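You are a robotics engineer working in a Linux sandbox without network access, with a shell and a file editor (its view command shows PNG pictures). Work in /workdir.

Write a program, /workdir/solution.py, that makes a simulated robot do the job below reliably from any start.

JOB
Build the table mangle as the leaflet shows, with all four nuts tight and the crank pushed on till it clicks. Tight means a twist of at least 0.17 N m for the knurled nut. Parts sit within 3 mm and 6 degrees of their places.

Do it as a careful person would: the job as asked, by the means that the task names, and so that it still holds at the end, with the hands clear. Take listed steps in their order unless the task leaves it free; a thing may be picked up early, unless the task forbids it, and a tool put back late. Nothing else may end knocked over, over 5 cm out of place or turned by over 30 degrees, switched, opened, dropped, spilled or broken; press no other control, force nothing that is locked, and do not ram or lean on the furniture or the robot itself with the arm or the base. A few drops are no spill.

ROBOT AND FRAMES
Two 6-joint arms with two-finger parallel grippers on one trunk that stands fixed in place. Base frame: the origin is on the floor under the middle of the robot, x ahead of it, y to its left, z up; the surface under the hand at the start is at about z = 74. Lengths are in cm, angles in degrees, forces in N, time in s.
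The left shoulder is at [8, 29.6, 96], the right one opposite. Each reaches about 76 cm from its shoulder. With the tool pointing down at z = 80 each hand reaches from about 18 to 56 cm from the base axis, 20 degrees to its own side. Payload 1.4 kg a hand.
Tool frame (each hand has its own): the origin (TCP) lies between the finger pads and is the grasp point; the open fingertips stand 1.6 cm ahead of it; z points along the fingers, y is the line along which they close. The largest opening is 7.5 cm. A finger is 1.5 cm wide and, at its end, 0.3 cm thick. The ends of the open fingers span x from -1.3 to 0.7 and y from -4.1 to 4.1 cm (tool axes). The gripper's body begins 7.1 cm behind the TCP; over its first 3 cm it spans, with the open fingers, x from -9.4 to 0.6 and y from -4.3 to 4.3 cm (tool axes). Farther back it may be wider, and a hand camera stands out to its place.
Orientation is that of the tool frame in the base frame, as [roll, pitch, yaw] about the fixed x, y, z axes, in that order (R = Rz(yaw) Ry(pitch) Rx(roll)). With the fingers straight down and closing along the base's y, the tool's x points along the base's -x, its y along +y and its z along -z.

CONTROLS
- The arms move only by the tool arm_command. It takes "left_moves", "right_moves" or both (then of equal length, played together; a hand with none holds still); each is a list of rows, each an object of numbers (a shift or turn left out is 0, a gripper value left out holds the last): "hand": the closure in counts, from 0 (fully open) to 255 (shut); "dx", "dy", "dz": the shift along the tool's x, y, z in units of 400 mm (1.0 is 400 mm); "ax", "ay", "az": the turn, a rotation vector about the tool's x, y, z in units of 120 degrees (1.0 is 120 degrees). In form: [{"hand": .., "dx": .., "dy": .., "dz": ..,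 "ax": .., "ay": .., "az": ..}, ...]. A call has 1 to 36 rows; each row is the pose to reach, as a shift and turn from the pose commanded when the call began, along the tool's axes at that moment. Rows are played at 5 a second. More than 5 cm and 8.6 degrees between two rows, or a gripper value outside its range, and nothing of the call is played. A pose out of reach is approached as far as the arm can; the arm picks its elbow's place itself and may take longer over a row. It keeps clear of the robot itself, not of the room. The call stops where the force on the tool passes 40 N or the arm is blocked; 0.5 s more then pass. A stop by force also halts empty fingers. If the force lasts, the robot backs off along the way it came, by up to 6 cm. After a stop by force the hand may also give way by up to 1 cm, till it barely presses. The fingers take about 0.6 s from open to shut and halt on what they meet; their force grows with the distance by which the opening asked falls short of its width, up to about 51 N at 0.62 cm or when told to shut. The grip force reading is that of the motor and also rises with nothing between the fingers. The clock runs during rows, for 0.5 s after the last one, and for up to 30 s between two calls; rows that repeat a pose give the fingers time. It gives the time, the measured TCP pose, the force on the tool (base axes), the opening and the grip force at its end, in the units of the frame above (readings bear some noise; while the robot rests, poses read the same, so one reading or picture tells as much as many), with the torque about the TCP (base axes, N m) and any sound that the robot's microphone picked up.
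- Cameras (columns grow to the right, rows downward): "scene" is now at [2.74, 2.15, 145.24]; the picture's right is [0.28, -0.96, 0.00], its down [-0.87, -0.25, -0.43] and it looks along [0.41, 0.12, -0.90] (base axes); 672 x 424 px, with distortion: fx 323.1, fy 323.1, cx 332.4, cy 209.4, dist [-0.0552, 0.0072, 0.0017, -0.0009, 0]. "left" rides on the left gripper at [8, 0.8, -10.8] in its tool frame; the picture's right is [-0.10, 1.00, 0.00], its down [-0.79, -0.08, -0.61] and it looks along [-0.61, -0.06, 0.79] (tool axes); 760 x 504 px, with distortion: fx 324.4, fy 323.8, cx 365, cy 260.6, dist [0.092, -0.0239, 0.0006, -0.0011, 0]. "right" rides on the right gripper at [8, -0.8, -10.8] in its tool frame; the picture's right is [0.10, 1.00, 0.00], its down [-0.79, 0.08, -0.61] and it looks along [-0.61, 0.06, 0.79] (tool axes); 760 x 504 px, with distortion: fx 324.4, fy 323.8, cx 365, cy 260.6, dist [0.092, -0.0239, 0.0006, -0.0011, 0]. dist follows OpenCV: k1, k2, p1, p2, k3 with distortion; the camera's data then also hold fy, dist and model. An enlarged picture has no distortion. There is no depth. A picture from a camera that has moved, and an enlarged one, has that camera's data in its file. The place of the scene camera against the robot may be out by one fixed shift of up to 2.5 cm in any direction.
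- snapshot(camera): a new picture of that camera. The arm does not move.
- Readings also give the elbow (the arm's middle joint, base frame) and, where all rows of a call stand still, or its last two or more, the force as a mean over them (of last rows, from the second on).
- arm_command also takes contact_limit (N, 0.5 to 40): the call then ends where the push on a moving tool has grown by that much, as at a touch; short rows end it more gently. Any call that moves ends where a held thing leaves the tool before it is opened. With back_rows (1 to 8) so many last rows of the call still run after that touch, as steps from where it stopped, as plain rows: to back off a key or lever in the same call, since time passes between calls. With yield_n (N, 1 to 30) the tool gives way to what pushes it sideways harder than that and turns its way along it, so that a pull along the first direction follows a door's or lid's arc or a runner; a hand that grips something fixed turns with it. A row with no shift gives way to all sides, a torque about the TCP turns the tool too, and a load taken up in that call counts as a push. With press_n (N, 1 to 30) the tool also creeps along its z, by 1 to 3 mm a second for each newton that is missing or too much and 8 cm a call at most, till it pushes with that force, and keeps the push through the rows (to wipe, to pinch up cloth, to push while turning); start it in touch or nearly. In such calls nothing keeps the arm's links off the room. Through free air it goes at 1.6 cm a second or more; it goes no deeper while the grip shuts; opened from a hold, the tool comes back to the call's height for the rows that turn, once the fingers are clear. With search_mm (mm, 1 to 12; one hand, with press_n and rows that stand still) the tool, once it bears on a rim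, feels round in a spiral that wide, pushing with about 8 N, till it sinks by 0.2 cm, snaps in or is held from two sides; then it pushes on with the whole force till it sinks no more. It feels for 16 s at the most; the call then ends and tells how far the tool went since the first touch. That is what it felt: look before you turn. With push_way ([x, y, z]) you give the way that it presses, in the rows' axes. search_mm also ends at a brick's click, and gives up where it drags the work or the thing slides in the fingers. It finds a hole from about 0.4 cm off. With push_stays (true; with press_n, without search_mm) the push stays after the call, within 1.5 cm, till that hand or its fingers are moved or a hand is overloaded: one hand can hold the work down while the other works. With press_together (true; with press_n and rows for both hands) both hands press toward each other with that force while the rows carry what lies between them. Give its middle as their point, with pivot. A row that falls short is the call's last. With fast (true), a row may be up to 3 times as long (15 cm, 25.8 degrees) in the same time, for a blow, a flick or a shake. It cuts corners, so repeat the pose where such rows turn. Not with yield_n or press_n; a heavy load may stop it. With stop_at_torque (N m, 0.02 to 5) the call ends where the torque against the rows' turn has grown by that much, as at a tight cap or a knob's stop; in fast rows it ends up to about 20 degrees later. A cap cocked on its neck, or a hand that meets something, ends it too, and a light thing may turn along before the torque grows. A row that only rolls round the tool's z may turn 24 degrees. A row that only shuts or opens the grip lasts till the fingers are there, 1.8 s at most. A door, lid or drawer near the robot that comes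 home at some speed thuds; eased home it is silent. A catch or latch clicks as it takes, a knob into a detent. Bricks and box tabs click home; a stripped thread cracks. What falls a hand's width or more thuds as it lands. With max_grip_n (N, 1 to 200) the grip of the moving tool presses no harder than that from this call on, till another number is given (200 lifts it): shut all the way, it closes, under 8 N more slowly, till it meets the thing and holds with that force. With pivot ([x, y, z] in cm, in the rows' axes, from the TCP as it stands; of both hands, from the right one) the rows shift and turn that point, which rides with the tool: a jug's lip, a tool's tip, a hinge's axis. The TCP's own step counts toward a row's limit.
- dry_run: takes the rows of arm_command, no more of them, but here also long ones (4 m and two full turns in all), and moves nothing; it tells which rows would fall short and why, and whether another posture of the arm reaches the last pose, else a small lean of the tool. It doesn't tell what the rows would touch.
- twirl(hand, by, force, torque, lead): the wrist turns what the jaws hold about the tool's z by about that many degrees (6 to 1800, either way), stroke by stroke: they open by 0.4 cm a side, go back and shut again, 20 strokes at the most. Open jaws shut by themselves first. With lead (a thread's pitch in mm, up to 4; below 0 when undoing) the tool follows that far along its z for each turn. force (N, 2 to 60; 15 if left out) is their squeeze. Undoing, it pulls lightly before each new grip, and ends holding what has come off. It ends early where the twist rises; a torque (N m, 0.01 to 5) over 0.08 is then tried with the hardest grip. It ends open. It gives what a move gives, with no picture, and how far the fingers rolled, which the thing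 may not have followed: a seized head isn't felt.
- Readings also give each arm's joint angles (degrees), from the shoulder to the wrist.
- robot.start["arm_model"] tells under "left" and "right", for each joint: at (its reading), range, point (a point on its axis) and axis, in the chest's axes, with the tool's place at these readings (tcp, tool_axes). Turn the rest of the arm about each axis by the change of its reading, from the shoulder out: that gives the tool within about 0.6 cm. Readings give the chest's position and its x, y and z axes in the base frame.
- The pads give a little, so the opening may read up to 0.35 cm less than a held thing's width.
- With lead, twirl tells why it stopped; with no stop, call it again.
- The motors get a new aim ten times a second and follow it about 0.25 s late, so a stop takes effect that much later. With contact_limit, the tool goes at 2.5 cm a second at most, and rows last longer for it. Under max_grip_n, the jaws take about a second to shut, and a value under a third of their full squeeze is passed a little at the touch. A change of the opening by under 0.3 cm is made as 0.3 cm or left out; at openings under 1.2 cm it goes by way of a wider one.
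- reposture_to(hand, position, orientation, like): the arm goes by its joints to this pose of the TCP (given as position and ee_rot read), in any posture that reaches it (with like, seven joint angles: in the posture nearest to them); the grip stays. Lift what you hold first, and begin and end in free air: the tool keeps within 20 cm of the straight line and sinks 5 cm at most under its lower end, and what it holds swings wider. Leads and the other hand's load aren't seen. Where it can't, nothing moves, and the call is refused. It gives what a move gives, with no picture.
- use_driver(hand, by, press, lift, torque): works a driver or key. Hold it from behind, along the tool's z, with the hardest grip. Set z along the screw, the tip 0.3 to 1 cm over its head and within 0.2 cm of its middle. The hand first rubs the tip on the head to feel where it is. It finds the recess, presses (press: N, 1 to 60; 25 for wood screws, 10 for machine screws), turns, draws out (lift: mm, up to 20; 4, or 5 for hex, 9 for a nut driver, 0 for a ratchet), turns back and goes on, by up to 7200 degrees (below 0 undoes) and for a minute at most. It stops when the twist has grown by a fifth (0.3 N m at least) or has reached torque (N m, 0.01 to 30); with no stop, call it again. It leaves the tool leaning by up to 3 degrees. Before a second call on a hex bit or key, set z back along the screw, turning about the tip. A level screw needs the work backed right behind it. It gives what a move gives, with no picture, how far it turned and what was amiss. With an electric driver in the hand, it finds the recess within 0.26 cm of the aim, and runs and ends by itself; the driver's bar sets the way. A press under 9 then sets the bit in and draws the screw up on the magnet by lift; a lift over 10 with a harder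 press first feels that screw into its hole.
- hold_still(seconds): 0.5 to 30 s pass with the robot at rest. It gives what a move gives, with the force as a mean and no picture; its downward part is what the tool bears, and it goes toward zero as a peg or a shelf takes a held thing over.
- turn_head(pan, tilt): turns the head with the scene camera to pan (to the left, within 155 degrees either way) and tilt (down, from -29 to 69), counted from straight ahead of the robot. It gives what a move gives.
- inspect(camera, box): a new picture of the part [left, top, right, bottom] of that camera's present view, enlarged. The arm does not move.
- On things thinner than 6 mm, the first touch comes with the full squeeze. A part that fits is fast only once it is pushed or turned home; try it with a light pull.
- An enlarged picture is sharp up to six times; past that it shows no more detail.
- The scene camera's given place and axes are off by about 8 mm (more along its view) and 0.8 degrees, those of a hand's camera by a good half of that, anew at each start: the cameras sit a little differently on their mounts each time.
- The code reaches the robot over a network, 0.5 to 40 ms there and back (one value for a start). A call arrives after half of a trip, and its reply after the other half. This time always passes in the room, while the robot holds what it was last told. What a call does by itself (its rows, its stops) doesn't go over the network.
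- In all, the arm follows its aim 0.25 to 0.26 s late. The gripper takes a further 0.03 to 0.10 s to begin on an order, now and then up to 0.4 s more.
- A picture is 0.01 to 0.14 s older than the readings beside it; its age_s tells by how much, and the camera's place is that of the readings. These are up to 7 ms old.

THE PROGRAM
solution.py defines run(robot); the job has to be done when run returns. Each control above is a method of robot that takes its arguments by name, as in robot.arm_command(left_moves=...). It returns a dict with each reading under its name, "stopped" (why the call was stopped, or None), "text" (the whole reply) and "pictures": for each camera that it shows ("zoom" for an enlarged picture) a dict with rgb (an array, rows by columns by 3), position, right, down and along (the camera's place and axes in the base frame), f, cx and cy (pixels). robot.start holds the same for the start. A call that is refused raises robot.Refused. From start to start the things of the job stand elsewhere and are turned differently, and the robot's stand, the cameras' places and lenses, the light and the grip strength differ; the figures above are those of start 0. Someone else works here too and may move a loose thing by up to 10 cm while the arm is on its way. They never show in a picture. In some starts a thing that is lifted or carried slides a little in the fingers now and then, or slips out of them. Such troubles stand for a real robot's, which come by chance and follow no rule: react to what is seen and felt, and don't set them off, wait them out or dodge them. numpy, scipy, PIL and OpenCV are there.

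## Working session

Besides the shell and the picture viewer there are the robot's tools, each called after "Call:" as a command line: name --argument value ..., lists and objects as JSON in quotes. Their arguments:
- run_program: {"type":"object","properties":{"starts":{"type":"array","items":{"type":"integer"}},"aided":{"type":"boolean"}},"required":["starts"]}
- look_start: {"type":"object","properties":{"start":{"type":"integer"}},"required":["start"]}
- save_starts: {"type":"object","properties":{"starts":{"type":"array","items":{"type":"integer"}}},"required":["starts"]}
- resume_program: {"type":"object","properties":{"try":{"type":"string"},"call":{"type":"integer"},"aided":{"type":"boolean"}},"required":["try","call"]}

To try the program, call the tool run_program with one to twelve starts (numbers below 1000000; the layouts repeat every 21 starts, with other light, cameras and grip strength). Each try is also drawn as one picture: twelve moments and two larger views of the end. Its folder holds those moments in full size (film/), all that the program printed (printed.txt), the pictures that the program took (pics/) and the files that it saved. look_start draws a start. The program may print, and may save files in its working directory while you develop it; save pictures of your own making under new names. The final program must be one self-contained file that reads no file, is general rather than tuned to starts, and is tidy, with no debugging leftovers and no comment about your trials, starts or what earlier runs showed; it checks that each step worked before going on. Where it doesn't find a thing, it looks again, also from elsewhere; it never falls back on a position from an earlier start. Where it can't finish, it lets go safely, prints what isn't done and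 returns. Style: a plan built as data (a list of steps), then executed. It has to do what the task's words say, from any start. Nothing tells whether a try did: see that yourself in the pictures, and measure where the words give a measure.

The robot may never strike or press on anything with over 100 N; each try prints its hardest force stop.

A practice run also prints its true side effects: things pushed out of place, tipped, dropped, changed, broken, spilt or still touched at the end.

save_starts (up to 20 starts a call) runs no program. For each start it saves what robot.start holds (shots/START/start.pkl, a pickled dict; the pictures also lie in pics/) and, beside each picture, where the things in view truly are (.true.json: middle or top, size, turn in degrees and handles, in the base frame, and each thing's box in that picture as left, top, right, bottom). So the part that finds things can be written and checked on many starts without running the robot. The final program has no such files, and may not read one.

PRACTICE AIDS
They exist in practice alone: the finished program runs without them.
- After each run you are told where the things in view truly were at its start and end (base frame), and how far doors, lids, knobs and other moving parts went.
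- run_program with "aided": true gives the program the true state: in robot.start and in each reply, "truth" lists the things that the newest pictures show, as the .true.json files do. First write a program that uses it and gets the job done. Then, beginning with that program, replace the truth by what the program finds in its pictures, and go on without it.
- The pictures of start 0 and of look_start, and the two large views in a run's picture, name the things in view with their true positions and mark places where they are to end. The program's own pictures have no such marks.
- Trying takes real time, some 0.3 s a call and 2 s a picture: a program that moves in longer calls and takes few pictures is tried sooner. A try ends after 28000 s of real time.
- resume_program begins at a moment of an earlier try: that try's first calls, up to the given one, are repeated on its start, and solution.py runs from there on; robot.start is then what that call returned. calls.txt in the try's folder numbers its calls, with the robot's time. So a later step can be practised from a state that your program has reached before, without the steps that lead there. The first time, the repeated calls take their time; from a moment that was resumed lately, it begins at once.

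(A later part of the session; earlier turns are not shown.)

```bash
cd /workdir; sed -n 2916,3501p solution.py | cut -c1-170 | head -330
```

```text
# ---------------------------------------------------------------- the plan

class Step:
    """Something to do with a part: its place in the frame, the way that it comes from, and how far out along it it enters.

    A part is let go at one of its release lengths, with the fingers opened by spare, in any of its free turns.
    It goes in straight, unless it has a path: motions, each with a level force."""

    def __init__(self, action, kind, place, entry, way=UP, releases=(0.,), spare=1., path=(), turns=(np.eye(4),),
                 leeway=(0.6, 0.5, 5.)):
        self.action, self.kind, self.place, self.entry, self.way = action, kind, place, entry, np.array(way, float)
        self.releases, self.spare, self.path, self.turns, self.leeway = releases, spare, path, turns, leeway

    def home(self, place):
        """The part's right place, in the turn that is nearest to some pose."""
        if len(self.turns) > 1:
            return self.place @ turn_x(heading(place[1:3, 1]))
        return self.kind.nearest(self.place, place)

    def seats(self, place):
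        """The poses in which a part may have come to sit: anywhere on its way in, beside its pin, or canted if it is large."""
        home, shape = self.home(place), self.kind.shape
        lengths = np.arange(-THREAD * (self.kind is NUT), self.entry + 0.5, 0.3)
        seats = [shift(*self.way * length) @ home @ turn for length in lengths for turn in self.turns]
        if self.kind in PINNED:
            seats += [shift(x, y) @ seats[0] for x, y in np.vstack([circle(1.1, n=12), circle(1.6, n=16)])]
        if not self.kind.small and len(self.turns) == 1:
            seats += [raised(home, length / 2) @ turn(sign * math.degrees(length / 2 / half)) for length in lengths[1:] for sign in (1, -1)
                      for turn, half in ((turn_y, shape.hi[0]), (turn_x, shape.hi[1])) if length < 0.4 * half]
        if self.path:
            seats += [shift(x, y) @ seat for seat in seats if 0.25 < seat[2, 3] - home[2, 3] < 0.65
                      for x, y in np.vstack([circle(0.5, n=8), circle(1., n=8)])]
        return seats

    def misfit(self, place):
        """How far a pose stands out along the way in, lies beside it, and is tilted."""
        home = self.home(place)
        shifts = apply(place, self.kind.shape.corners) - apply(home, self.kind.shape.corners)
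        return (shifts @ self.way).max(), np.linalg.norm(np.cross(shifts.mean(0), self.way)), gap(place, home)[1]


ENDS = (CHEEK, -CHEEK)
STUDS = [(x, y) for x in ENDS for y in (STUD, -STUD)]
DRIVE_AXIS, TOP_AXIS, NUT_SEAT, THREAD = 8.2, 13.15, 20.12, 0.6
CRANK_PLACE, HUB_END, HANDLE, HANDLE_RADIUS = shift(15.1, 0, DRIVE_AXIS), (2.92, 0, 0), (6.5, 0, -5.7), 1.45
SHAFT_TIP, HUB_TIP, FLOAT = 14.4, 18.25, 0.16
# The pan goes between its ribs with one corner first, is pushed against the end rib, then against the side rib, and laid flat.
PAN_CORNER = shift(10, -2.75, BASE_TOP)
ROCKING = [(PAN_CORNER @ shift(x, y, z) @ turn_y(pitch) @ turn_x(roll) @ inv(PAN_CORNER), force) for x, y, z, pitch, roll, *force in
           [(-0.55, 0.65, 0.85, 4, 10.5, 0, 0), (-0.55, 0.65, -0.15, 4, 10.5, 0, 0), (0, 0.65, -0.2, 3.5, 10.5, 3.5, 0),
            (0, 0.65, 0.22, 3, 10.5, 3.5, 0), (0, 0.65, 0.05, 0, 10.5, 3.5, 0), (0, 0, -0.05, 0, 10, 2.5, -4), (0, 0, 0.27, 0, 9, 2.5, -4),
            (0, 0, 0.12, 0, 0, 2.5, -4), (0, 0, -0.2, 0, 0, 1, -2), (0, 0, -0.2, 0, 0, 0, 0)]]
PLAN = [Step('set_up', FRAME, np.eye(4), 0.),
        Step('fit', PAN, shift(z=BASE_TOP), 0.56, path=ROCKING, leeway=(0.26, 0.3, 3.5)),
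        *[Step('fit', WOOD, shift(x, 0, SLOT_FLOOR), 10.65, releases=(7., 7.7, 8.4, 9.1)) for x in ENDS],
        Step('fit', DRIVE_ROLLER, shift(z=DRIVE_AXIS), 8.85),
        Step('fit', TOP_ROLLER, shift(z=TOP_AXIS), 3.9),
        Step('turn', FRAME, np.eye(4), 0.),
        *[Step('fit', BRASS, shift(x, 0, 13.5), 2.75, releases=(0.8, 1.4)) for x in ENDS],
        *[Step('fit', SPRING, shift(x, 0, 16.5), 1.2, spare=0.8, leeway=(0.7, 0.6, 10.)) for x in ENDS],
        Step('fit', RAIL, shift(z=SPACER_TOP), 2.1),
        *[step for x, y in STUDS for step in (Step('fit', NUT, shift(x, y, NUT_SEAT + THREAD), 0.7, releases=(0.1,), leeway=(0.55, 0.3, 8.)),
                                              Step('tighten', NUT, shift(x, y, NUT_SEAT), THREAD, spare=1.1))],
        *[Step('fit', BOARD, shift(0, y, BRACKET_TOP), 1.5, releases=(0., 0.7), spare=0.7, leeway=(0.45, 0.5, 5.))
          for y in (BOARD_PEG, -BOARD_PEG)],
        Step('fit', CRANK, CRANK_PLACE, 2.1, way=(1, 0, 0), releases=(0.5,), turns=ABOUT_X, leeway=(1.7, 1., 13.)),
        Step('click', CRANK, CRANK_PLACE, 2.1, way=(1, 0, 0), turns=ABOUT_X),
        Step('centre', DRIVE_ROLLER, shift(z=DRIVE_AXIS), 0.),
        Step('hang', CRANK, CRANK_PLACE, 0.)]
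PRESSED, PINNED = (WOOD, BRASS, DRIVE_ROLLER, TOP_ROLLER, RAIL, BOARD), (SPRING, NUT)
HOVER, BRINK, PECK, WIGGLE, POKE_RUN_UP, UNFIT = 1.2, 0.35, 0.14, 1.2, 4., 30.
PECKS = [[(0, 0)], [(0, 0), (-1, 0), (1, 0), (-2, 0), (2, 0)], [(0, -1), (0, 1), (-3, 0), (3, 0)], [(-1, -1), (1, 1), (-1, 1), (1, -1)],
         [(-4, 0), (4, 0), (0, -2), (0, 2)]]
PITCH, LEAST_STROKE, LONGEST_STROKE = 0.1, 60., 112.5
RUNNING_GRIP, SEATING_TWIST, TIGHT_TWIST, LEAST_TWIST = 25., 0.18, 0.36, 0.28


def step_for(kind):
    """The first step that deals with a part of some kind."""
    return next(step for step in PLAN if step.kind is kind)


# ---------------------------------------------------------------- fitting the parts

class Fitter(Mover):
    """Fits parts into the frame."""

    def gauge(self, arm, first):
        """Measures the frame and the held part in the same pictures."""
        thing = arm.held
        thing.T = arm.T @ arm.in_hand
        views = [self.pictured(arm, thing, 2.5)] + ([arm.look()] if thing.kind.small else [])
        if not any(self.see_held(arm, views, slide) for slide in (0.12, 0.5, 1.2)[first:]):
            raise Trouble(f'the {thing.kind.name} is not to be made out in the fingers')
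        side = self.side_view(thing)
        if self.see_frame(views, 0.4 if first else 0.12, side, arm) < 0.25:
            raise Astray('the frame is not where it was')
        if first and side and not thing.kind.small:
            slid = slid_lengthwise(views + side, thing.shape, thing.T, self.cover(thing)) if thing.kind in LONG else 0.
            arm.in_hand = arm.in_hand @ shift(slid)
            if abs(slid) > 2:
                raise Trouble(f'the {thing.kind.name} lies badly in the fingers')
            self.see_held(arm, views + side, 0.4)
            self.see_frame(views, 0.12, side, arm)

    def on_way(self, arm, step, place, length):
        """The pose of the tool with its part some length out from its place."""
        return self.frame.T @ shift(*step.way * length) @ place @ inv(arm.in_hand)

    def length_out(self, arm, step, place):
        return step.way @ (inv(self.frame.T) @ arm.T @ arm.in_hand - place)[:3, 3]

    def approach(self, arm, step, place):
        """Carries the held part to where its way in begins, far enough out for the errors of the map."""
        lengths = step.entry + HOVER + np.arange(0, 6.1, 0.75)
        q, room = arm.joints(np.array([self.on_way(arm, step, place, length) for length in lengths]))
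        relief, load = self.relief(), apply(arm.in_hand, step.kind.skin)
        clear = np.mean([arm.free(q, relief, arm.opening, margin, load, shy=False) for margin in (0., 0.3, 0.6, 1.2)], 0)
        self.go(arm, self.on_way(arm, step, place, lengths[np.argmax(np.minimum(1, clear + lengths / 100) * (room > 4))]))

    def align(self, arm, step, place, release):
        """Brings the held part to the brink of its way in, till the pictures ask for no more change."""
        length, first = max(step.entry + HOVER, self.length_out(arm, step, place)), None
        for _ in range(6):
            before = self.on_way(arm, step, place, length)
            if first:
                self.set_frame(first[0])
                arm.in_hand = first[1]
            self.gauge(arm, not first)
            distance, angle = gap(before @ arm.in_hand, self.on_way(arm, step, place, length) @ arm.in_hand)
            change = distance + math.radians(angle) * step.kind.shape.radius
            if not first:
                self.check_room(arm, step, place, release)
            elif change < 0.15:
                break
            if change > 0.6:
                arm.reach(self.on_way(arm, step, place, length), 0.5)
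            if not first and length < step.entry + HOVER + 1.6:
                first = self.frame.T, arm.in_hand
            length = step.entry + (BRINK if first else HOVER)
            arm.reach(self.on_way(arm, step, place, length), 0.3 if first else 0.8)

    def lower(self, arm, step, place, release):
        """Takes the held part along its way to where it is let go. Returns whether it got there."""
        if step.path:
            for motion, force in step.path:
                if arm.push(self.frame.T @ motion @ place @ inv(twist(arm.sag) @ arm.in_hand), self.frame.T[:3, :2] @ force):
                    return False
            return self.length_out(arm, step, place) < 0.6
        length, end = step.entry + BRINK, release - 0.12
        while length > end:
            length = max(end, length - (0.9 if length > step.entry - 1 or length < 2 else 2.))
            arm.feel(self.on_way(arm, step, place, length), 0.2 if length > step.entry - 1 else 0.4, 22.)
            if self.length_out(arm, step, place) > length + 0.25 and not self.is_in(arm, step, place, release):
                return False
        return True

    def is_in(self, arm, step, place, release):
        """Whether the held part is at the end of its way, as far as the arm's readings tell."""
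        return self.length_out(arm, step, place) < release + min(0.5, (step.entry - release) / 2)

    def is_canted(self, arm, step):
        """Whether one end of a held board or rail has stayed on top of its pin."""
        return step.kind in (BOARD, RAIL) and step.misfit(inv(self.frame.T) @ arm.T @ arm.in_hand)[0] > step.entry - 0.35

    def check_room(self, arm, step, place, release):
        """Raises Trouble if the hand would meet the frame on the way in, as the part lies in the fingers."""
        motions = [shift(*step.way * length) for length in np.arange(release, step.entry + 1, 0.7)] + [motion for motion, _ in step.path]
        room = min(FRAME.shape.distance(apply(motion @ place @ inv(arm.in_hand), hand(arm.opening)[2])).min() for motion in motions)
        if room < 0:
            raise Trouble(f'the {step.kind.name} lies badly in the fingers')

    def insert(self, arm, step, place, release):
        """Puts the held part in; where it catches, draws it back and tries a little to one side."""
        self.approach(arm, step, place)
        for pecks in PECKS:
            self.check_grip(arm)
            self.align(arm, step, place, release)
            sideways = unit(np.cross(step.way, (arm.held.centre - (arm.T @ arm.mount)[:3, 3]) @ self.frame.T[:3, :3]))
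            for a, b in [(0, 0)] if step.path else pecks:
                aim = shift(*PECK * (a * np.cross(sideways, step.way) + b * sideways)) @ place
                if a or b:
                    arm.reach(self.on_way(arm, step, aim, step.entry + BRINK), 0.3)
                if self.lower(arm, step, aim, release):
                    with suppress(Trouble):
                        self.gauge(arm, False)
                    if self.is_in(arm, step, place, release) and not self.is_canted(arm, step):
                        return
                arm.reach(self.on_way(arm, step, aim, step.entry + HOVER), 0.6)
        raise Trouble(f'the {step.kind.name} does not go in')

    def try_pin(self, arm, step):
        """Makes sure that a held nut or spring sits round its pin: it does not follow the hand to either side."""
        aim, start, gone = arm.aim, arm.T, 0.
        for side in (1, -1):
            arm.move([aim @ shift(y=side * WIGGLE)] * 2, 0.6)
            gone = max(gone, abs((inv(start) @ arm.T)[1, 3]))
        arm.move([aim] * 2, 0.6)
        if gone > 0.7 * WIGGLE:
            raise Trouble(f'the {step.kind.name} has missed its pin')

    def try_stud(self, arm, step, place):
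        """Makes sure that a held nut bears on the thread of its stud."""
        arm.glide([raised(arm.aim, -0.65)] * 2, 0.2, contact_limit=16.)
        if not -0.45 < self.length_out(arm, step, place) < 0.14:
            raise Trouble('the nut has missed its stud')
        arm.move(arm.T @ inv(twist(arm.sag)))

    def see_fitted(self, arm, thing, step):
        """Measures where a part has come to sit. Returns the score of the fit and the pose in the frame's coordinates."""
        views, corners = [arm.look()], thing.shape.corners
        if thing.kind.small:
            views.append(self.pictured(arm, thing, 2.))
        if thing.kind is PAN:
            views += [arm.look(apply(thing.T, corners[corners[:, 0] * end > 0]), 2.5) for end in (1, -1)]
        side = self.side_view(thing)
        if self.see_frame(views, 0.3, side, arm, thing) < 0.25:
            raise Astray('the frame is not where it was')
        starts, turning = list(self.frame.T @ step.seats(thing.place)), len(step.turns) > 1
        hold = stiffness(0.2, (10. if turning else 2., 2., 2.))
        score, T, _ = best_fit(views + side, thing.shape, starts, hold, 0.3 if turning else 0.1, self.cover(thing), 6, 0.04)
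        if score < 0.4 and not thing.kind.small and not turning:
            starts = [self.frame.T @ shift(x, y, z) @ step.home(thing.place) @ turn_z(yaw) @ turn_x(roll) for x in (-0.7, 0, 0.7)
                      for y in np.arange(-3, 3.1, 0.6) for z in (0.4, step.entry) for yaw in (-5, 0, 5) for roll in (-7, 0, 7)]
            score, T, _ = best_fit(views + side, thing.shape, starts, stiffness(0.6, 5.), 0.3, self.cover(thing), 8, 0.04)
        if thing.kind is PAN:
            hold = stiffness((0.1, 0.1, 0.03), (0.2, 0.1, 0.6))
            flat = best_fit(views + side, thing.shape, [self.frame.T @ step.home(thing.place)], hold, 0.07, self.cover(thing), fine=0.04)
            score, T = flat[:2] if flat[0] > score - 0.04 else (score, T)
        return score, inv(self.frame.T) @ T

    def assign(self, thing, place):
        thing.place, thing.T = place, self.frame.T @ place

    def verify(self, arm, thing, step):
        """Checks that a part sits in its place, and presses it down if it has stuck on its way there.

        Otherwise the part counts as loose again, and Trouble is raised."""
        misfits = []
        for attempt in range(3):
            arm = arm if arm and not attempt and thing.kind is not PAN else self.look_at(thing)
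            score, place = self.see_fitted(arm, thing, step)
            misfits += [step.misfit(place)] * bool(score > 0.4)
            if score > 0.4 and np.less([misfits[-1], np.median(misfits, 0)], step.leeway).all():
                self.assign(thing, place if thing.kind is CRANK else step.home(place))
                return
            if attempt == 1 and score > 0.4 and thing.kind in PRESSED:
                self.assign(thing, place)
                top = np.r_[apply(place, thing.shape.centre)[:2], apply(place, thing.shape.corners)[:, 2].max()]
                with suppress(NoGrip):
                    self.poke(top, -step.way, 7.)
                    misfits.clear()
        thing.place, thing.T = None, self.frame.T @ place
        if score < 0.4:
            self.lose(thing, arm)
        raise Trouble(f'the {thing.kind.name} does not sit in its place')

    def poke_for(self, spot, way, relief, n=12000):
        """The cost, the arm and the tool's pose that suit best to press on a spot with the shut fingertips.

        The spot, the way of the push and the pose are given in the frame's coordinates."""
        F, options = self.frame.T, []
        pointing = unit(way + 0.7 * self.rng.normal(size=(n, 3)))
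        poses = fingertip_poses(np.array(spot), pointing[pointing @ way > 0], self.rng)
        for arm in self.arms:
            T = poses[arm.joints(F @ poses)[1] > 6][:500]
            q, room = arm.joints(np.array([F @ shift(*-way * length) @ T for length in np.linspace(0.8, POKE_RUN_UP, 3)]))
            ok = (room.min(0) > 4) & arm.free(q, relief, 0, 0.3, shy=False).all(0)
            give = np.abs(arm.strain(F @ T[ok], F[:3, :3] @ way * 25)).max(-1, initial=0)
            cost = give / 5 + 0.2 * np.maximum(0, 6 + give - room[:, ok].min(0)) + 2 * (1 - T[ok, :3, 2] @ way)
            options += [(c, arm, U) for c, U in zip(cost, T[ok])]
        return min(options, key=lambda o: o[0], default=(np.inf, None, None))

    def poke(self, spot, way, most, depth=2.):
        """Presses on a spot of the assembly harder and harder, till something clicks or the fingertips have gone some depth."""
        _, arm, T = self.poke_for(spot, way, self.relief())
        if arm is None:
            raise NoGrip('no hand gets to where it has to press')
        self.go(arm, self.frame.T @ shift(*-way * POKE_RUN_UP) @ T, 0.)
        self.see_frame([arm.look()], 0.5)
        arm.reach(self.frame.T @ shift(*-way) @ T)
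        direction, clicked, force, gone = self.frame.T[:3, :3] @ way, arm.clicked, 0., -1.
        arm.feel(self.frame.T @ T)
        for _ in range(30):
            off = (inv(self.frame.T) @ arm.T - T)[:3, 3]
            force, gone = force + 2.5 * (off @ way < gone + 0.1), off @ way
            if arm.clicked != clicked or force > most or gone > depth - 0.05 or np.linalg.norm(np.cross(off, way)) > 1.2:
                break
            if arm.push(self.frame.T @ shift(*way * min(gone + 0.25, depth)) @ T, force * direction):
                break
        arm.push(arm.T, 0 * UP)
        arm.move(self.frame.T @ shift(*-way * POKE_RUN_UP) @ T, 1.)
        arm.settle()

    def adjust(self, measure, leeway, most):
        """Pokes at the assembly till a measure, which gives the spot, the way and the distance to go, is within some leeway."""
        extra, last = 0., None
        for _ in range(5):
            spot, way, distance = measure()
            if distance < leeway:
                return
            extra, last = extra + 0.15 if last is not None and last @ way > 0 else 0., way
            self.poke(spot, way, most, distance + extra)
        raise Trouble('a part does not stay where it is pushed')

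    def crank_cost(self):
        """How hard it will be to fit the crank, press it home and let it hang, as the frame stands."""
        step = step_for(CRANK)
        relief = Relief([(t.shape, t.T) for t in self.of_kind(*FIXTURES)] +
                        [(s.kind.shape, self.frame.T @ s.place) for s in PLAN[:PLAN.index(step)]])
        costs = [UNFIT, self.poke_for(apply(CRANK_PLACE, HUB_END), -step.way, relief)[0],
                 min(10, self.poke_for((-SHAFT_TIP, 0, DRIVE_AXIS), step.way, relief)[0] / 2)]
        from_below = sum(UNFIT * ((t.T @ CRANK.grips)[:, 2, 2] > 0) for t in self.of_kind(CRANK))
        with suppress(NoGrip):
            costs[0] = (cheapest(list(self.stations(step, relief)), from_below)[0].costs + from_below).min()
        clear = self.relief(*self.of_kind(*PARTS)).clear(apply(self.frame.T @ CRANK_PLACE @ np.array(ABOUT_X), CRANK.skin), 0.5, 0)
        return min(UNFIT, sum(costs) + 3 * (not clear.all()) + UNFIT * (not clear[0]))

    def set_up(self, step):
        """Puts the frame within reach, and lets its x point to the end at which the crank is better fitted."""
        self.place_frame()
        rollers, poses, costs = self.find(DRIVE_ROLLER), self.frame.T @ HALF_TURN, []
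        for T in poses:
            self.set_frame(T)
            cost = UNFIT
            with suppress(NoGrip):
                cost = self.legs_for(rollers, list(self.stations(step_for(DRIVE_ROLLER), self.relief(*self.of_kind(*PARTS[1:])))))[3]
            costs.append(min(cost, UNFIT) + self.crank_cost())
        self.set_frame(poses[np.argmin(costs)])
```

```bash
cd /workdir; sed -n 3246,3501p solution.py
```

```text
    def turn(self, step):
        """Moves the frame again if the crank is out of reach; with the rollers off their cradle there is more room."""
        if self.crank_cost() >= UNFIT:
            self.place_frame()

    def click(self, step):
        """Presses the crank home."""
        crank = self.fitted_before(step)
        if not self.left.clicked:
            self.poke(apply(crank.place, HUB_END), -step.way, 30.)
        self.verify(None, crank, PLAN[PLAN.index(step) - 1])
        if not self.left.clicked:
            raise Trouble('the crank does not click')

    def crank_swing(self):
        """Where, which way and how far the crank's handle has to be pushed to hang straight down."""
        step = step_for(CRANK)
        crank = self.fitted(step)
        score, place = self.see_fitted(self.look_at(crank), crank, step)
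        if score < 0.35 or step.misfit(place)[0] > 1.2:
            raise Trouble('the crank is not to be made out')
        self.assign(crank, place)
        angle = heading(place[1:3, 1])
        way = turn_x(angle - np.clip(angle, -30, 30) / 2)[:3, 1] * -np.sign(angle)
        return apply(place, HANDLE) - HANDLE_RADIUS * way, way, math.radians(min(30, abs(angle))) * -HANDLE[2]

    def hang(self, step):
        """Turns the crank till it hangs straight down."""
        self.adjust(self.crank_swing, 0.4, 12.)

    def end_float(self):
        """Where, which way and how far the roller that has slid most along its axis has to be pushed back."""
        steps, floats = [step_for(DRIVE_ROLLER), step_for(TOP_ROLLER)], []
        tips = np.vstack([apply(self.frame.T @ step.place, ring(circle(0.6), 0, -SHAFT_TIP - 0.3)[::3]) for step in steps])
        arm = self.visit(tips, 16, 24) or self.left
        views = [arm.look(tips, 3.), arm.look()]
        if self.see_frame(views, 0.4, self.side_view(), arm) < 0.25:
            raise Astray('the frame is not where it was')
        for step in steps:
            starts = [self.frame.T @ shift(x) @ step.place for x in np.arange(-0.45, 0.46, 0.15)]
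            score, T, _ = best_fit(views[:1], SHAFT_END, starts, stiffness((0.3, 0.05, 0.05), 0.1), 0.06, self.cover(self.fitted(step)), 4, 0.035)
            if score < 0.35:
                raise Trouble(f'the end of the {step.kind.name} is not to be made out')
            floats.append((inv(self.frame.T) @ T)[0, 3])
        k = int(abs(floats[0]) < FLOAT)
        tip = -SHAFT_TIP if floats[k] < 0 else (HUB_TIP, SHAFT_TIP)[k]
        return apply(steps[k].place, (tip + floats[k], 0, 0)), np.array([-np.sign(floats[k]), 0, 0]), abs(floats[k])

    def centre(self, step):
        """Pushes the rollers back to the middle, from where the push on the crank has slid them."""
        self.adjust(self.end_float, FLOAT, 20.)

    def stations(self, step, relief):
        """The poses at which the part of a step may be let go, each with its release length."""
        stations, F = {}, self.frame.T
        for k, release in enumerate(step.releases):
            motions = [shift(*step.way * length) for length in np.linspace(0, step.entry + HOVER - release, 4)]
            motions += [raised(motion, 0.8) for motion, _ in step.path]
            if step.action == 'tighten':
                motions += [shift(z=length) @ step.place @ turn_z(-angle) @ inv(step.place)
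                            for length in (0, step.entry) for angle in np.linspace(0, LEAST_STROKE, 3)]
            for turn in step.turns:
                T = F @ shift(*step.way * release) @ step.place @ turn
                waiting = apply(F @ shift(*step.way * (step.entry + HOVER + 0.5)) @ step.place @ turn, step.kind.skin)
                # With the crank held low, the hand leans away from the hub and does not hide it from the scene camera.
                cost = k if step.kind is not CRANK else UNFIT * (not relief.clear(waiting, 0.6)) + 1.4 * BLIND_COST * (turn[2, 2] < 0.4)
                stations[Station(step.kind, T, self.arms, relief, F @ motions @ inv(F), step.spare, cost)] = release
        return stations

    def find(self, kind, place=None):
        """The loose things of some kind; what is missing is looked for first.

        If none is on the table, the next try looks whether one has dropped into some place of the frame."""
        self.take_stock([kind])
        loose = [t for t in self.of_kind(kind) if t.place is None]
        if not loose:
            self.seen[:], self.ghosts = False, []
            if place is not None and self.last_place is not None:
                self.things.append(Thing(kind, None))
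                self.assign(self.things[-1], place)
            raise Trouble(f'no {kind.name} is to be seen')
        return [t for t in loose if self.in_frame(t)] or loose

    def fit(self, step):
        """Fetches a part, puts it in its place, lets go and checks how it sits."""
        arm, thing = None, self.fitted(step)
        if thing is None:
            things = self.find(step.kind, step.place)
            stations = self.stations(step, self.relief(*things))
            arm, station, T = self.fetch(things, list(stations))
            thing, place = arm.held, shift(*-step.way * stations[station]) @ inv(self.frame.T) @ T
            self.left.clicked = self.right.clicked = False
            self.insert(arm, step, place, stations[station])
            if step.kind in PINNED:
                self.try_pin(arm, step)
            if step.kind is NUT:
                self.try_stud(arm, step, place)
            arm.open(arm.width + step.spare)
            arm.held = None
            self.assign(thing, place)
            arm.withdraw(raised(arm.aim, 3))
        self.verify(arm, thing, step)

    def fitted(self, step):
        """The part that has been put in the place of a step, or None."""
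        placed = [t for t in self.of_kind(step.kind) if t.place is not None]
        return next((t for t in placed if np.linalg.norm((t.place - step.place)[:2, 3]) < 2.5), None)

    def fitted_before(self, step):
        """The part that the step before has fitted; that step is done again if the part has come loose."""
        if self.fitted(step) is None:
            self.fit(PLAN[PLAN.index(step) - 1])
        return self.fitted(step)

    def stroke_angles(self, arm, step, place, relief):
        """The angles about its stud through which a nut can be turned in one stroke."""
        angles = np.arange(-LONGEST_STROKE, LONGEST_STROKE + 1, 7.5)
        q, room = arm.joints(np.array([[self.on_way(arm, step, place @ turn_z(-a), length) for a in angles] for length in (0, step.entry)]))
        ok = ((room > 4) & arm.free(q, relief, arm.width + step.spare, shy=False)).all(0)
        ok |= (angles >= 0) & (angles <= LEAST_STROKE)
        stretch = np.cumsum(~ok)
        angles = angles[ok & (stretch == stretch[len(angles) // 2])]
        return angles[np.abs(angles - np.median(angles) - 1) <= LONGEST_STROKE / 2 + 3.7]

    def see_nut(self, arm, nut, step, length, careful=False):
        """Measures how far a nut on its stud stands over its seat."""
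        views = [self.pictured(arm, nut, 3.5)]
        side = self.side_view(nut) if careful else []
        self.see_frame(views + [arm.look()] if careful else views, 0.3 if careful else 0.1, side, arm)
        views += side
        starts = [self.frame.T @ shift(z=length + dz) @ step.place for dz in np.arange(-0.6, 0.61, 0.2)]
        score, T, _ = best_fit(views, nut.shape, starts, stiffness((0.005, 0.005, 0.3), 0.2), 0.07, self.cover(nut), 3, 0.035)
        if score < 0.4:
            # The nut may show the place of its stud better than the rest of the frame does.
            starts = [shift(0.25 * a, 0.25 * b) @ U for U in starts[1::2] for a, b in CROSS]
            loose, U, _ = best_fit(views[:1], nut.shape, starts, stiffness(0.3, 0.2), 0.1, self.cover(nut), 3, 0.035)
            offset = (U - self.frame.T @ step.place)[:2, 3]
            if loose > 0.55 and np.linalg.norm(offset) < 0.45:
                score, T = loose, U
                self.set_frame(shift(*offset) @ self.frame.T)
        length = (inv(self.frame.T @ step.place) @ T)[2, 3]
        if score < 0.4:
            arm.shunned.append(arm.aim)
            arm.withdraw(raised(arm.aim, 3))
            self.verify(None, nut, PLAN[PLAN.index(step) - 1])
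            raise Trouble('the nut is not to be made out on its stud')
        self.assign(nut, shift(z=max(length, 0)) @ step.place)
        return length

    def try_twist(self, arm, poses):
        """Turns a nut by small steps with the hardest grip till it resists as a tight one. Returns the greatest twist."""
        arm.close()
        twists = []
        for T in between(poses[0], poses[4], 1., 2.5):
            arm.move([T] * 2)
            twists.append(arm['torque'][2])
            if twists[-1] > TIGHT_TWIST or len(twists) > 3 and max(twists) < SEATING_TWIST:
                break
        return np.mean(sorted(twists)[-2:])

    def tighten(self, step):
        """Runs a nut down its stud stroke by stroke, and turns it tight."""
        nut = self.fitted_before(step)
        relief = self.relief(nut)
        _, k, turn, g = cheapest(list(self.stations(step, relief)))
        arm, place = self.arms[k], step.place @ NUT.turns[turn]
        arm.in_hand, arm.width = inv(NUT.grips[g]), NUT.widths[g]
        angles, opening = self.stroke_angles(arm, step, place, relief), arm.width + step.spare
        self.go(arm, self.on_way(arm, step, place, step.entry + HOVER + 0.6), opening)
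        length = self.see_nut(arm, nut, step, (nut.place - step.place)[2, 3], True)
        arm.reach(self.on_way(arm, step, place, length))
        arm.sweep_through([self.on_way(arm, step, place @ turn_z(-a), length) for a in angles[angles <= 0][::-1]])
        seated, advance = False, PITCH * np.ptp(angles) / 360
        for count in range(int(2 * THREAD / advance)):
            if count % 5 == 0 or seated:
                length = self.see_nut(arm, nut, step, length)
            poses = [self.on_way(arm, step, place @ turn_z(-a), max(0, length) - 0.04) for a in angles]
            if gap(arm.aim, poses[0])[0] > 0.08:
                arm.move(poses[0])
            if (seated or length < -0.12) and self.try_twist(arm, poses) > LEAST_TWIST and length < 0.22:
                arm.move(arm.T)
                arm.open(opening)
                arm.withdraw(raised(arm.aim, 3))
                return
            now = int(np.argmin([gap(T, arm.aim)[1] for T in poses]))
            seated = arm.sweep_through(poses[now:], 255, max_grip_n=RUNNING_GRIP, stop_at_torque=SEATING_TWIST)
            now = int(np.argmin([gap(T, arm.aim)[1] for T in poses]))
            arm.sweep_through(poses[now::-1], closure_for(opening))
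            length -= advance
        raise Trouble('the nut does not come tight')

    def recover(self, trouble):
        """Gets the hands clear and empty after a trouble."""
        for arm in self.arms:
            if arm.held:
                with suppress(Trouble):
                    self.check_grip(arm)
            arm.back_off(self.relief())
            if arm.held:
                arm.shunned.append(arm.destination)
                self.put_down(arm)
        if isinstance(trouble, Astray):
            self.refind_frame()
            self.follow_frame(self.look_at(self.frame), 1.5)

    def persist(self, action, *arguments, tries=24):
        """Does something, and begins it again after each trouble."""
        last = None
        for _ in range(tries):
            try:
                if last:
                    self.recover(last)
                return action(*arguments)
            except Exception as trouble:
                print(f'Trouble in {action.__name__}: {trouble}.')
                last = trouble
        raise Trouble(last)

    def check_pan(self):
        """Makes sure of the pan from close by: it is white, and a patch of light on the table may pass for it."""
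        pan = self.find(PAN)[0]
        self.confirm(self.look_at(pan), pan)

    def prepare(self):
        """Maps the table, and learns the errors of the arms and their cameras."""
        self.persist(self.map_table, tries=3)
        for arm, count in zip(self.arms, (9, 7)):
            arm.find_mount()
            self.persist(self.calibrate, arm, count, tries=3)
            self.persist(self.park, arm)
        self.persist(self.survey)
        self.persist(self.sweep, PARTS)
        with suppress(Trouble):
            self.persist(self.check_pan, tries=4)

    def clear_hands(self):
        """Lets go of everything safely, and takes the hands away from the work."""
        with suppress(Trouble):
            self.persist(self.recover, None, tries=3)
        for arm in self.arms:
            with suppress(Trouble):
                self.persist(self.park, arm, 60, tries=3)


def run(robot):
    fitter, steps = Fitter(robot), list(PLAN)
    try:
        fitter.prepare()
        while steps:
            fitter.persist(getattr(fitter, steps[0].action), steps[0])
            steps.pop(0)
    except Trouble as trouble:
        print(f'Gave up: {trouble}. Not done: ' + ', '.join(f'{step.action} ({step.kind.name})' for step in steps) + '.')
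    else:
        print('The mangle is built.')
    fitter.clear_hands()
```

```bash
cd /workdir; sed -n 1871,2070p solution.py; ls runs/060_start123/pics | grep png | awk 'NR>=225 && NR<=300' | tr '\n' ' '; sed -n 630,684p runs/060_start123/calls.txt | tr '\n' ';'
```

```text
class Lookout(Stock):
    """The robot's cameras and the arms that carry them."""

    def __init__(self, robot):
        super().__init__()
        self.robot, self.rng = robot, np.random.default_rng(1)
        self.left, self.right = self.arms = Arm(robot, 'left'), Arm(robot, 'right')
        self.left.other, self.right.other = self.right, self.left
        self.scene = self.scene_tint = self.last_place = None
        self.scene_fix, self.frame_in_scene, self.sightings = np.eye(4), np.eye(4), []

    def relief(self, *without, trunk=True, coming=()):
        if not self.things:
            return Relief([(UNKNOWN_TABLE, np.eye(4))])
        out = list(without) + [arm.held for arm in self.arms]
        return Relief([(t.shape, t.T) for t in self.things if t not in out] + list(coming), trunk)

    def carry(self, T):
        super().carry(T)
        self.scene_fix = T @ self.scene_fix
        self.sightings = [(arm, q, T @ seen, root) for arm, q, seen, root in self.sightings]

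    def park(self, arm, swing=115):
        swing *= SIDES[arm.side]
        T = tool(swing, 8, 0, foot(arm.side) + apply(turn_z(swing), (21, 0, 5)))
        if gap(arm.T, T)[0] > 3:
            arm.travel(T, self.relief())

    def go(self, arm, T, opening=None, relief=None):
        """Takes an arm to a pose, with the other one out of its way."""
        other = arm.other
        if np.linalg.norm(other.balls()[:, None] - np.linspace(foot(arm.side), T[:3, 3], 6), axis=2).min() < 28:
            self.park(other, 45)
        arm.travel(T, relief or self.relief(), opening)

    def scene_view(self, points=None, spare=2., shade=3.):
        """The whole scene in a sharp picture, or the part of it that shows some points.

        What lies less than shade from the arms counts as hidden."""
        if points is None:
            self.scene = self.robot.snapshot(camera='scene')['pictures']['scene']
            view = stitch(self.scene, [self.robot.inspect(camera='scene', box=b)['pictures']['zoom'] for b in SCENE_TILES])
        else:
            area = picture_box(self.scene, apply(inv(self.scene_fix @ View(self.scene).T), points), spare)
            view = View(self.robot.inspect(camera='scene', box=area)['pictures']['zoom'])
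        view.T, view.cover = self.scene_fix @ view.T, [(ROBOT_BODY, np.eye(4), 0.5)] + self.left.bulk(shade) + self.right.bulk(shade)
        return view

    def scan(self, view, point, tint, *without, detail=22.):
        """Makes a view of the table near a point ready for a search for unknown things."""
        steps = np.arange(-1, 1, 0.02) * 0.6 * view.size[0] / view.f * np.linalg.norm(view.T[:3, 3] - point)
        region = np.array([(point[0] + a, point[1] + b, TABLE) for a in steps for b in steps])
        scan = Scan(view.shrunk(detail * np.linalg.norm(view.T[:3, 3] - point) / view.f), region, tint)
        self.screen(scan, *without)
        return scan

    def map_table(self):
        """Finds the table and the large things on it with the scene camera."""
        for arm in self.arms:
            self.park(arm)
        ahead = heading(self.robot.start['pictures']['scene']['along'])
        for pan in (ahead, 20., 45., -5.):
            self.robot.turn_head(pan=float(pan), tilt=58.)
            view = self.scene_view(shade=1.5)
            cover, view.cover, self.things = view.cover, [], []
            scan = Scan(view, TABLE_MIDDLE)
            self.outline, self.scene_tint = scan.table(), scan.white[1:]
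            for kind in (FRAME, LEAFLET, BOARD, PEG_BOARD, RAIL):
                self.find_large(scan, kind, 1.5)
            if self.of_kind(FRAME):
                break
        else:
            self.things = []
            raise Trouble('the frame is not to be seen')
        for _ in range(2):
            T = true_level(view, self.things) @ inv(view.T)
            self.carry(T)
            view.T = T @ view.T
        self.things, scan = [], Scan(view, TABLE_MIDDLE)
        for kind in (FRAME, LEAFLET):
            self.find_large(scan, kind)
        scan.hide_all(cover[1:])
        self.outline = rectangle_round(scan.table())
        scan.keep_to(self.outline)
        for kind in LARGE:
            self.find_large(scan, kind)
        self.outline = rectangle_round(self.outline, *(apply(t.T, t.shape.corners)[:, :2] for t in self.of_kind(RAIL, PEG_BOARD)))
        if not self.of_kind(FRAME):
            self.things = []
            raise Trouble('the frame is not to be seen')

    def take_in(self, scan, enlarge, farthest):
        """Adds the missing things that a scan shows, and notes the bare table in it."""
        for kind in self.missing(LARGE):
            self.find_large(scan, kind, 0.3)
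        self.find_small(scan, enlarge)
        low, high = scan.view.project(self.grid), scan.view.project(self.grid + (0, 0, 2))
        self.seen |= (scan.view.inside(low, 8) & scan.view.inside(high, 8) & ~lookup(scan.hidden, low) &
                      (np.linalg.norm(self.grid - scan.eye, axis=-1) < farthest))

    def survey(self):
        """Checks the map against the scene camera and looks for what is missing."""
        for arm in self.arms:
            self.park(arm)
        view = self.scene_view()
        scan = Scan(view, TABLE_MIDDLE, self.scene_tint)
        self.screen(scan)
        scan.keep_to(self.outline)
        self.take_in(scan, lambda point: self.scan(self.scene_view(point[None]), point, self.scene_tint), 150)
        for kind in self.missing(LARGE) if self.last_place is not None else []:
            thing = self.find_fallen(Scan(view, TABLE_MIDDLE, self.scene_tint), kind, self.last_place)
            if thing:
                self.things.append(thing)
                ray = unit(thing.centre - scan.eye)
                starts = [shift(*ray * length) @ thing.T @ turn_y(a) for length in np.arange(-2, 4.1, 0.5) for a in (-6, -3, 0, 3, 6)]
                thing.T = best_fit([view, self.look_at(thing).look()], thing.shape, starts, stiffness(1., 5.), 0.4, self.cover(thing), 6, 0.1)[1]

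    def refind_frame(self):
        """Looks for the frame afresh with the scene camera."""
        for arm in self.arms:
            self.park(arm)
        scan = Scan(self.scene_view(), TABLE_MIDDLE, self.scene_tint)
        spots = table_grid(0.7, self.frame.T[:2, 3] - 13, self.frame.T[:2, 3] + 13).reshape(-1, 3)
        found = scan.best(FRAME, spots, 0.5, 8)
        if found and found[0].score > 0.25:
            self.set_frame(on_table(level(FRAME.nearest(found[0].T, self.frame.T))))

    def take_stock(self, kinds):
        """Looks for the missing things of some kinds."""
        for search in (self.survey, lambda: self.sweep(kinds, self.last_place)):
            if self.missing(kinds):
                search()

    def viewpoints(self, arm, points, near, far, margin=3., n=4000):
        """Reachable tool poses from which the camera sees most of some points, with their joint angles."""
        u, middle = self.rng.uniform, points.mean(0)
        outward = heading(middle - foot(arm.side))
        R = (spin(2, np.radians(outward + u(-115, 115, n))) @ spin(1, np.radians(u(-42, 25, n))) @
             spin(0, np.radians(u(-25, 25, n))) @ TOOL_DOWN[:3, :3])
        aim = apply(arm.mount, unit(np.c_[u(-0.3, 0.3, n), u(-0.3, 0.5, n), np.ones(n)]) * u(near, far, (n, 1)))
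        T = np.tile(np.eye(4), (n, 1, 1))
        T[:, :3, :3], T[:, :3, 3] = R, middle - (R @ aim[..., None])[..., 0]
        q, room = arm.joints(T)
        T, q = T[room > 5], q[room > 5]
        ok = arm.free(q, self.relief(), FULL_OPENING, margin, shy=False)
        T, q = T[ok][:300], q[ok][:300]
        camera = View(arm.camera, arm.mount)
        uv = camera.pixels(apply(inv(T @ arm.mount), points))
        seen = camera.inside(uv, 15) & (lookup(camera.mask(hand(FULL_OPENING)[0], np.eye(4)), uv) == 0)
        eyes = np.repeat((T @ arm.mount)[:, :3, 3], len(points), 0)
        for shape, U in [(ROBOT_BODY, np.eye(4))] + [(t.shape, t.T) for t in self.things if not t.kind.small]:
            if shape.distance(apply(inv(U), points)).mean() > 0.3:
                X = apply(inv(U), np.tile(points, (len(T), 1)))
                seen &= ~shape.blocks(X, apply(inv(U), eyes), 0.2).reshape(seen.shape)
        share = seen.mean(1)
        ok = (share > 0.85 * share.max(initial=0)) & (share > 0.2)
        return T[ok], q[ok]

    def visit(self, points, near, far, arms=None):
        """Brings a hand's camera to where it looks down on some points. Returns the arm, or None."""
        middle = points.mean(0)
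        for arm in arms or sorted(self.arms, key=lambda a: np.linalg.norm(middle - foot(a.side)) - 8 * (a is self.left)):
            for stretch in (1, 1.6):
                T, q = self.viewpoints(arm, points, near, far * stretch) if arm.held is None else ([], [])
                if len(T):
                    rays = (T @ arm.mount)[:, :3, 3] - middle
                    cost = (np.abs(unit(rays)[:, 2] - 0.82) * 200 + np.linalg.norm(rays, axis=1) * 2 +
                            np.abs(q - arm.q)[:, 3:].max(1) / 4)
                    self.go(arm, T[np.argmin(cost)], FULL_OPENING)
                    return arm
        return None

    def look_at(self, thing):
        """Brings a hand's camera to where it has a good view of a thing. Returns the arm."""
        return self.visit(apply(thing.T, thing.kind.skin[::1 + len(thing.kind.skin) // 20]), 16, 26) or self.left

    def sweep(self, kinds, near=None, looks=10):
        """Looks with the hands' cameras at the unseen parts of the table till some kinds are all found."""
        reach = np.min([np.linalg.norm((self.grid - foot(side))[..., :2], axis=-1) for side in SIDES], 0)
        open_ = (inset(self.outline, self.grid) > -3) & (reach < 70) & (self.relief().under(self.grid, 0.6) < TABLE + 1.3 + 3 * self.dropped)
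        for _ in range(looks):
            wanted = self.missing(kinds)
            unseen = open_ & ~self.seen
            if not wanted or not unseen.any():
                break
            likely = [near] if near is not None else [t.centre for t in self.things if t.kind.small == wanted[0].small]
            distance = np.linalg.norm(self.grid[:, :, None, :2] - np.array(likely + [foot('left')])[:, :2], axis=-1)
            weight = unseen * (0.02 + np.exp(-distance[..., :max(1, len(likely))].min(-1) / (8 if wanted[0].small else 25)))
            weight = cv2.GaussianBlur(weight, (0, 0), 3 if wanted[0].small else 6) * unseen
            middle = self.grid.reshape(-1, 3)[np.argmax(weight)]
            patch = unseen & (np.linalg.norm(self.grid - middle, axis=-1) < 10)
            points = self.grid[patch][::max(1, patch.sum() // 25)] + (0, 0, 1)
            open_ &= np.linalg.norm(self.grid - middle, axis=-1) > 5
            arm = self.visit(points, 22, 30)
            if arm:
                view = arm.look(points, 5 if wanted[0].small else 14)
                self.take_in(self.scan(view, middle, arm.tint, detail=13),
                             lambda point: self.scan(arm.look(point[None], 3.5), point, arm.tint), 50)

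    def sight(self, arm, thing, spread):
638_zoom.png 645_zoom.png 648_zoom.png 655_zoom.png 656_zoom.png 657_zoom.png 660_zoom.png 661_zoom.png 662_zoom.png 665_zoom.png 666_zoom.png 667_zoom.png 670_zoom.png 671_zoom.png 672_zoom.png 679_zoom.png 680_zoom.png 681_zoom.png 684_zoom.png 685_zoom.png 686_zoom.png 690_zoom.png 691_zoom.png 692_zoom.png 696_scene.png 697_zoom.png 698_zoom.png 699_zoom.png 700_zoom.png 701_zoom.png 702_zoom.png 703_zoom.png 704_zoom.png 705_zoom.png 709_zoom.png 713_scene.png 714_zoom.png 715_zoom.png 716_zoom.png 717_zoom.png 718_zoom.png 719_zoom.png 720_zoom.png 721_zoom.png 722_zoom.png 726_zoom.png 730_zoom.png 731_zoom.png 732_zoom.png 736_scene.png 737_zoom.png 738_zoom.png 739_zoom.png 740_zoom.png 741_zoom.png 742_zoom.png 743_zoom.png 744_zoom.png 745_zoom.png 750_zoom.png 751_zoom.png 752_zoom.png 756_scene.png 757_zoom.png 758_zoom.png 759_zoom.png 760_zoom.png 761_zoom.png 762_zoom.png 763_zoom.png 764_zoom.png 765_zoom.png 769_zoom.png 773_scene.png 774_zoom.png 775_zoom.png 630 1050.3 s inspect;631 1050.4 s inspect;632 1050.4 s inspect;633 1055.8 s arm_command;634 1056.8 s hold_still;635 1056.8 s inspect;636 1056.9 s inspect;637 1057.0 s inspect;638 1059.3 s arm_command;639 1061.3 s arm_command;640 1062.3 s hold_still;641 1062.4 s inspect;642 1062.4 s inspect;643 1062.5 s inspect;644 1068.8 s arm_command;645 1069.8 s arm_command;646 1070.8 s hold_still;647 1070.8 s snapshot;648 1070.8 s inspect;649 1070.9 s inspect;650 1070.9 s inspect;651 1070.9 s inspect;652 1071.0 s inspect;653 1071.0 s inspect;654 1071.0 s inspect;655 1071.0 s inspect;656 1071.1 s inspect;657 1081.5 s arm_command;658 1083.4 s arm_command;659 1084.4 s hold_still;660 1084.4 s inspect;661 1089.0 s arm_command;662 1090.9 s arm_command;663 1091.9 s hold_still;664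 1091.9 s snapshot;665 1092.0 s inspect;666 1092.0 s inspect;667 1092.0 s inspect;668 1092.0 s inspect;669 1092.1 s inspect;670 1092.1 s inspect;671 1092.1 s inspect;672 1092.2 s inspect;673 1092.2 s inspect;674 1102.4 s arm_command;675 1104.8 s arm_command;676 1105.8 s hold_still;677 1105.8 s inspect;678 1107.7 s arm_command;679 1110.7 s arm_command;680 1111.7 s hold_still;681 1111.7 s inspect;682 1111.8 s inspect;683 1111.8 s inspect;684 1117.4 s arm_command;
```

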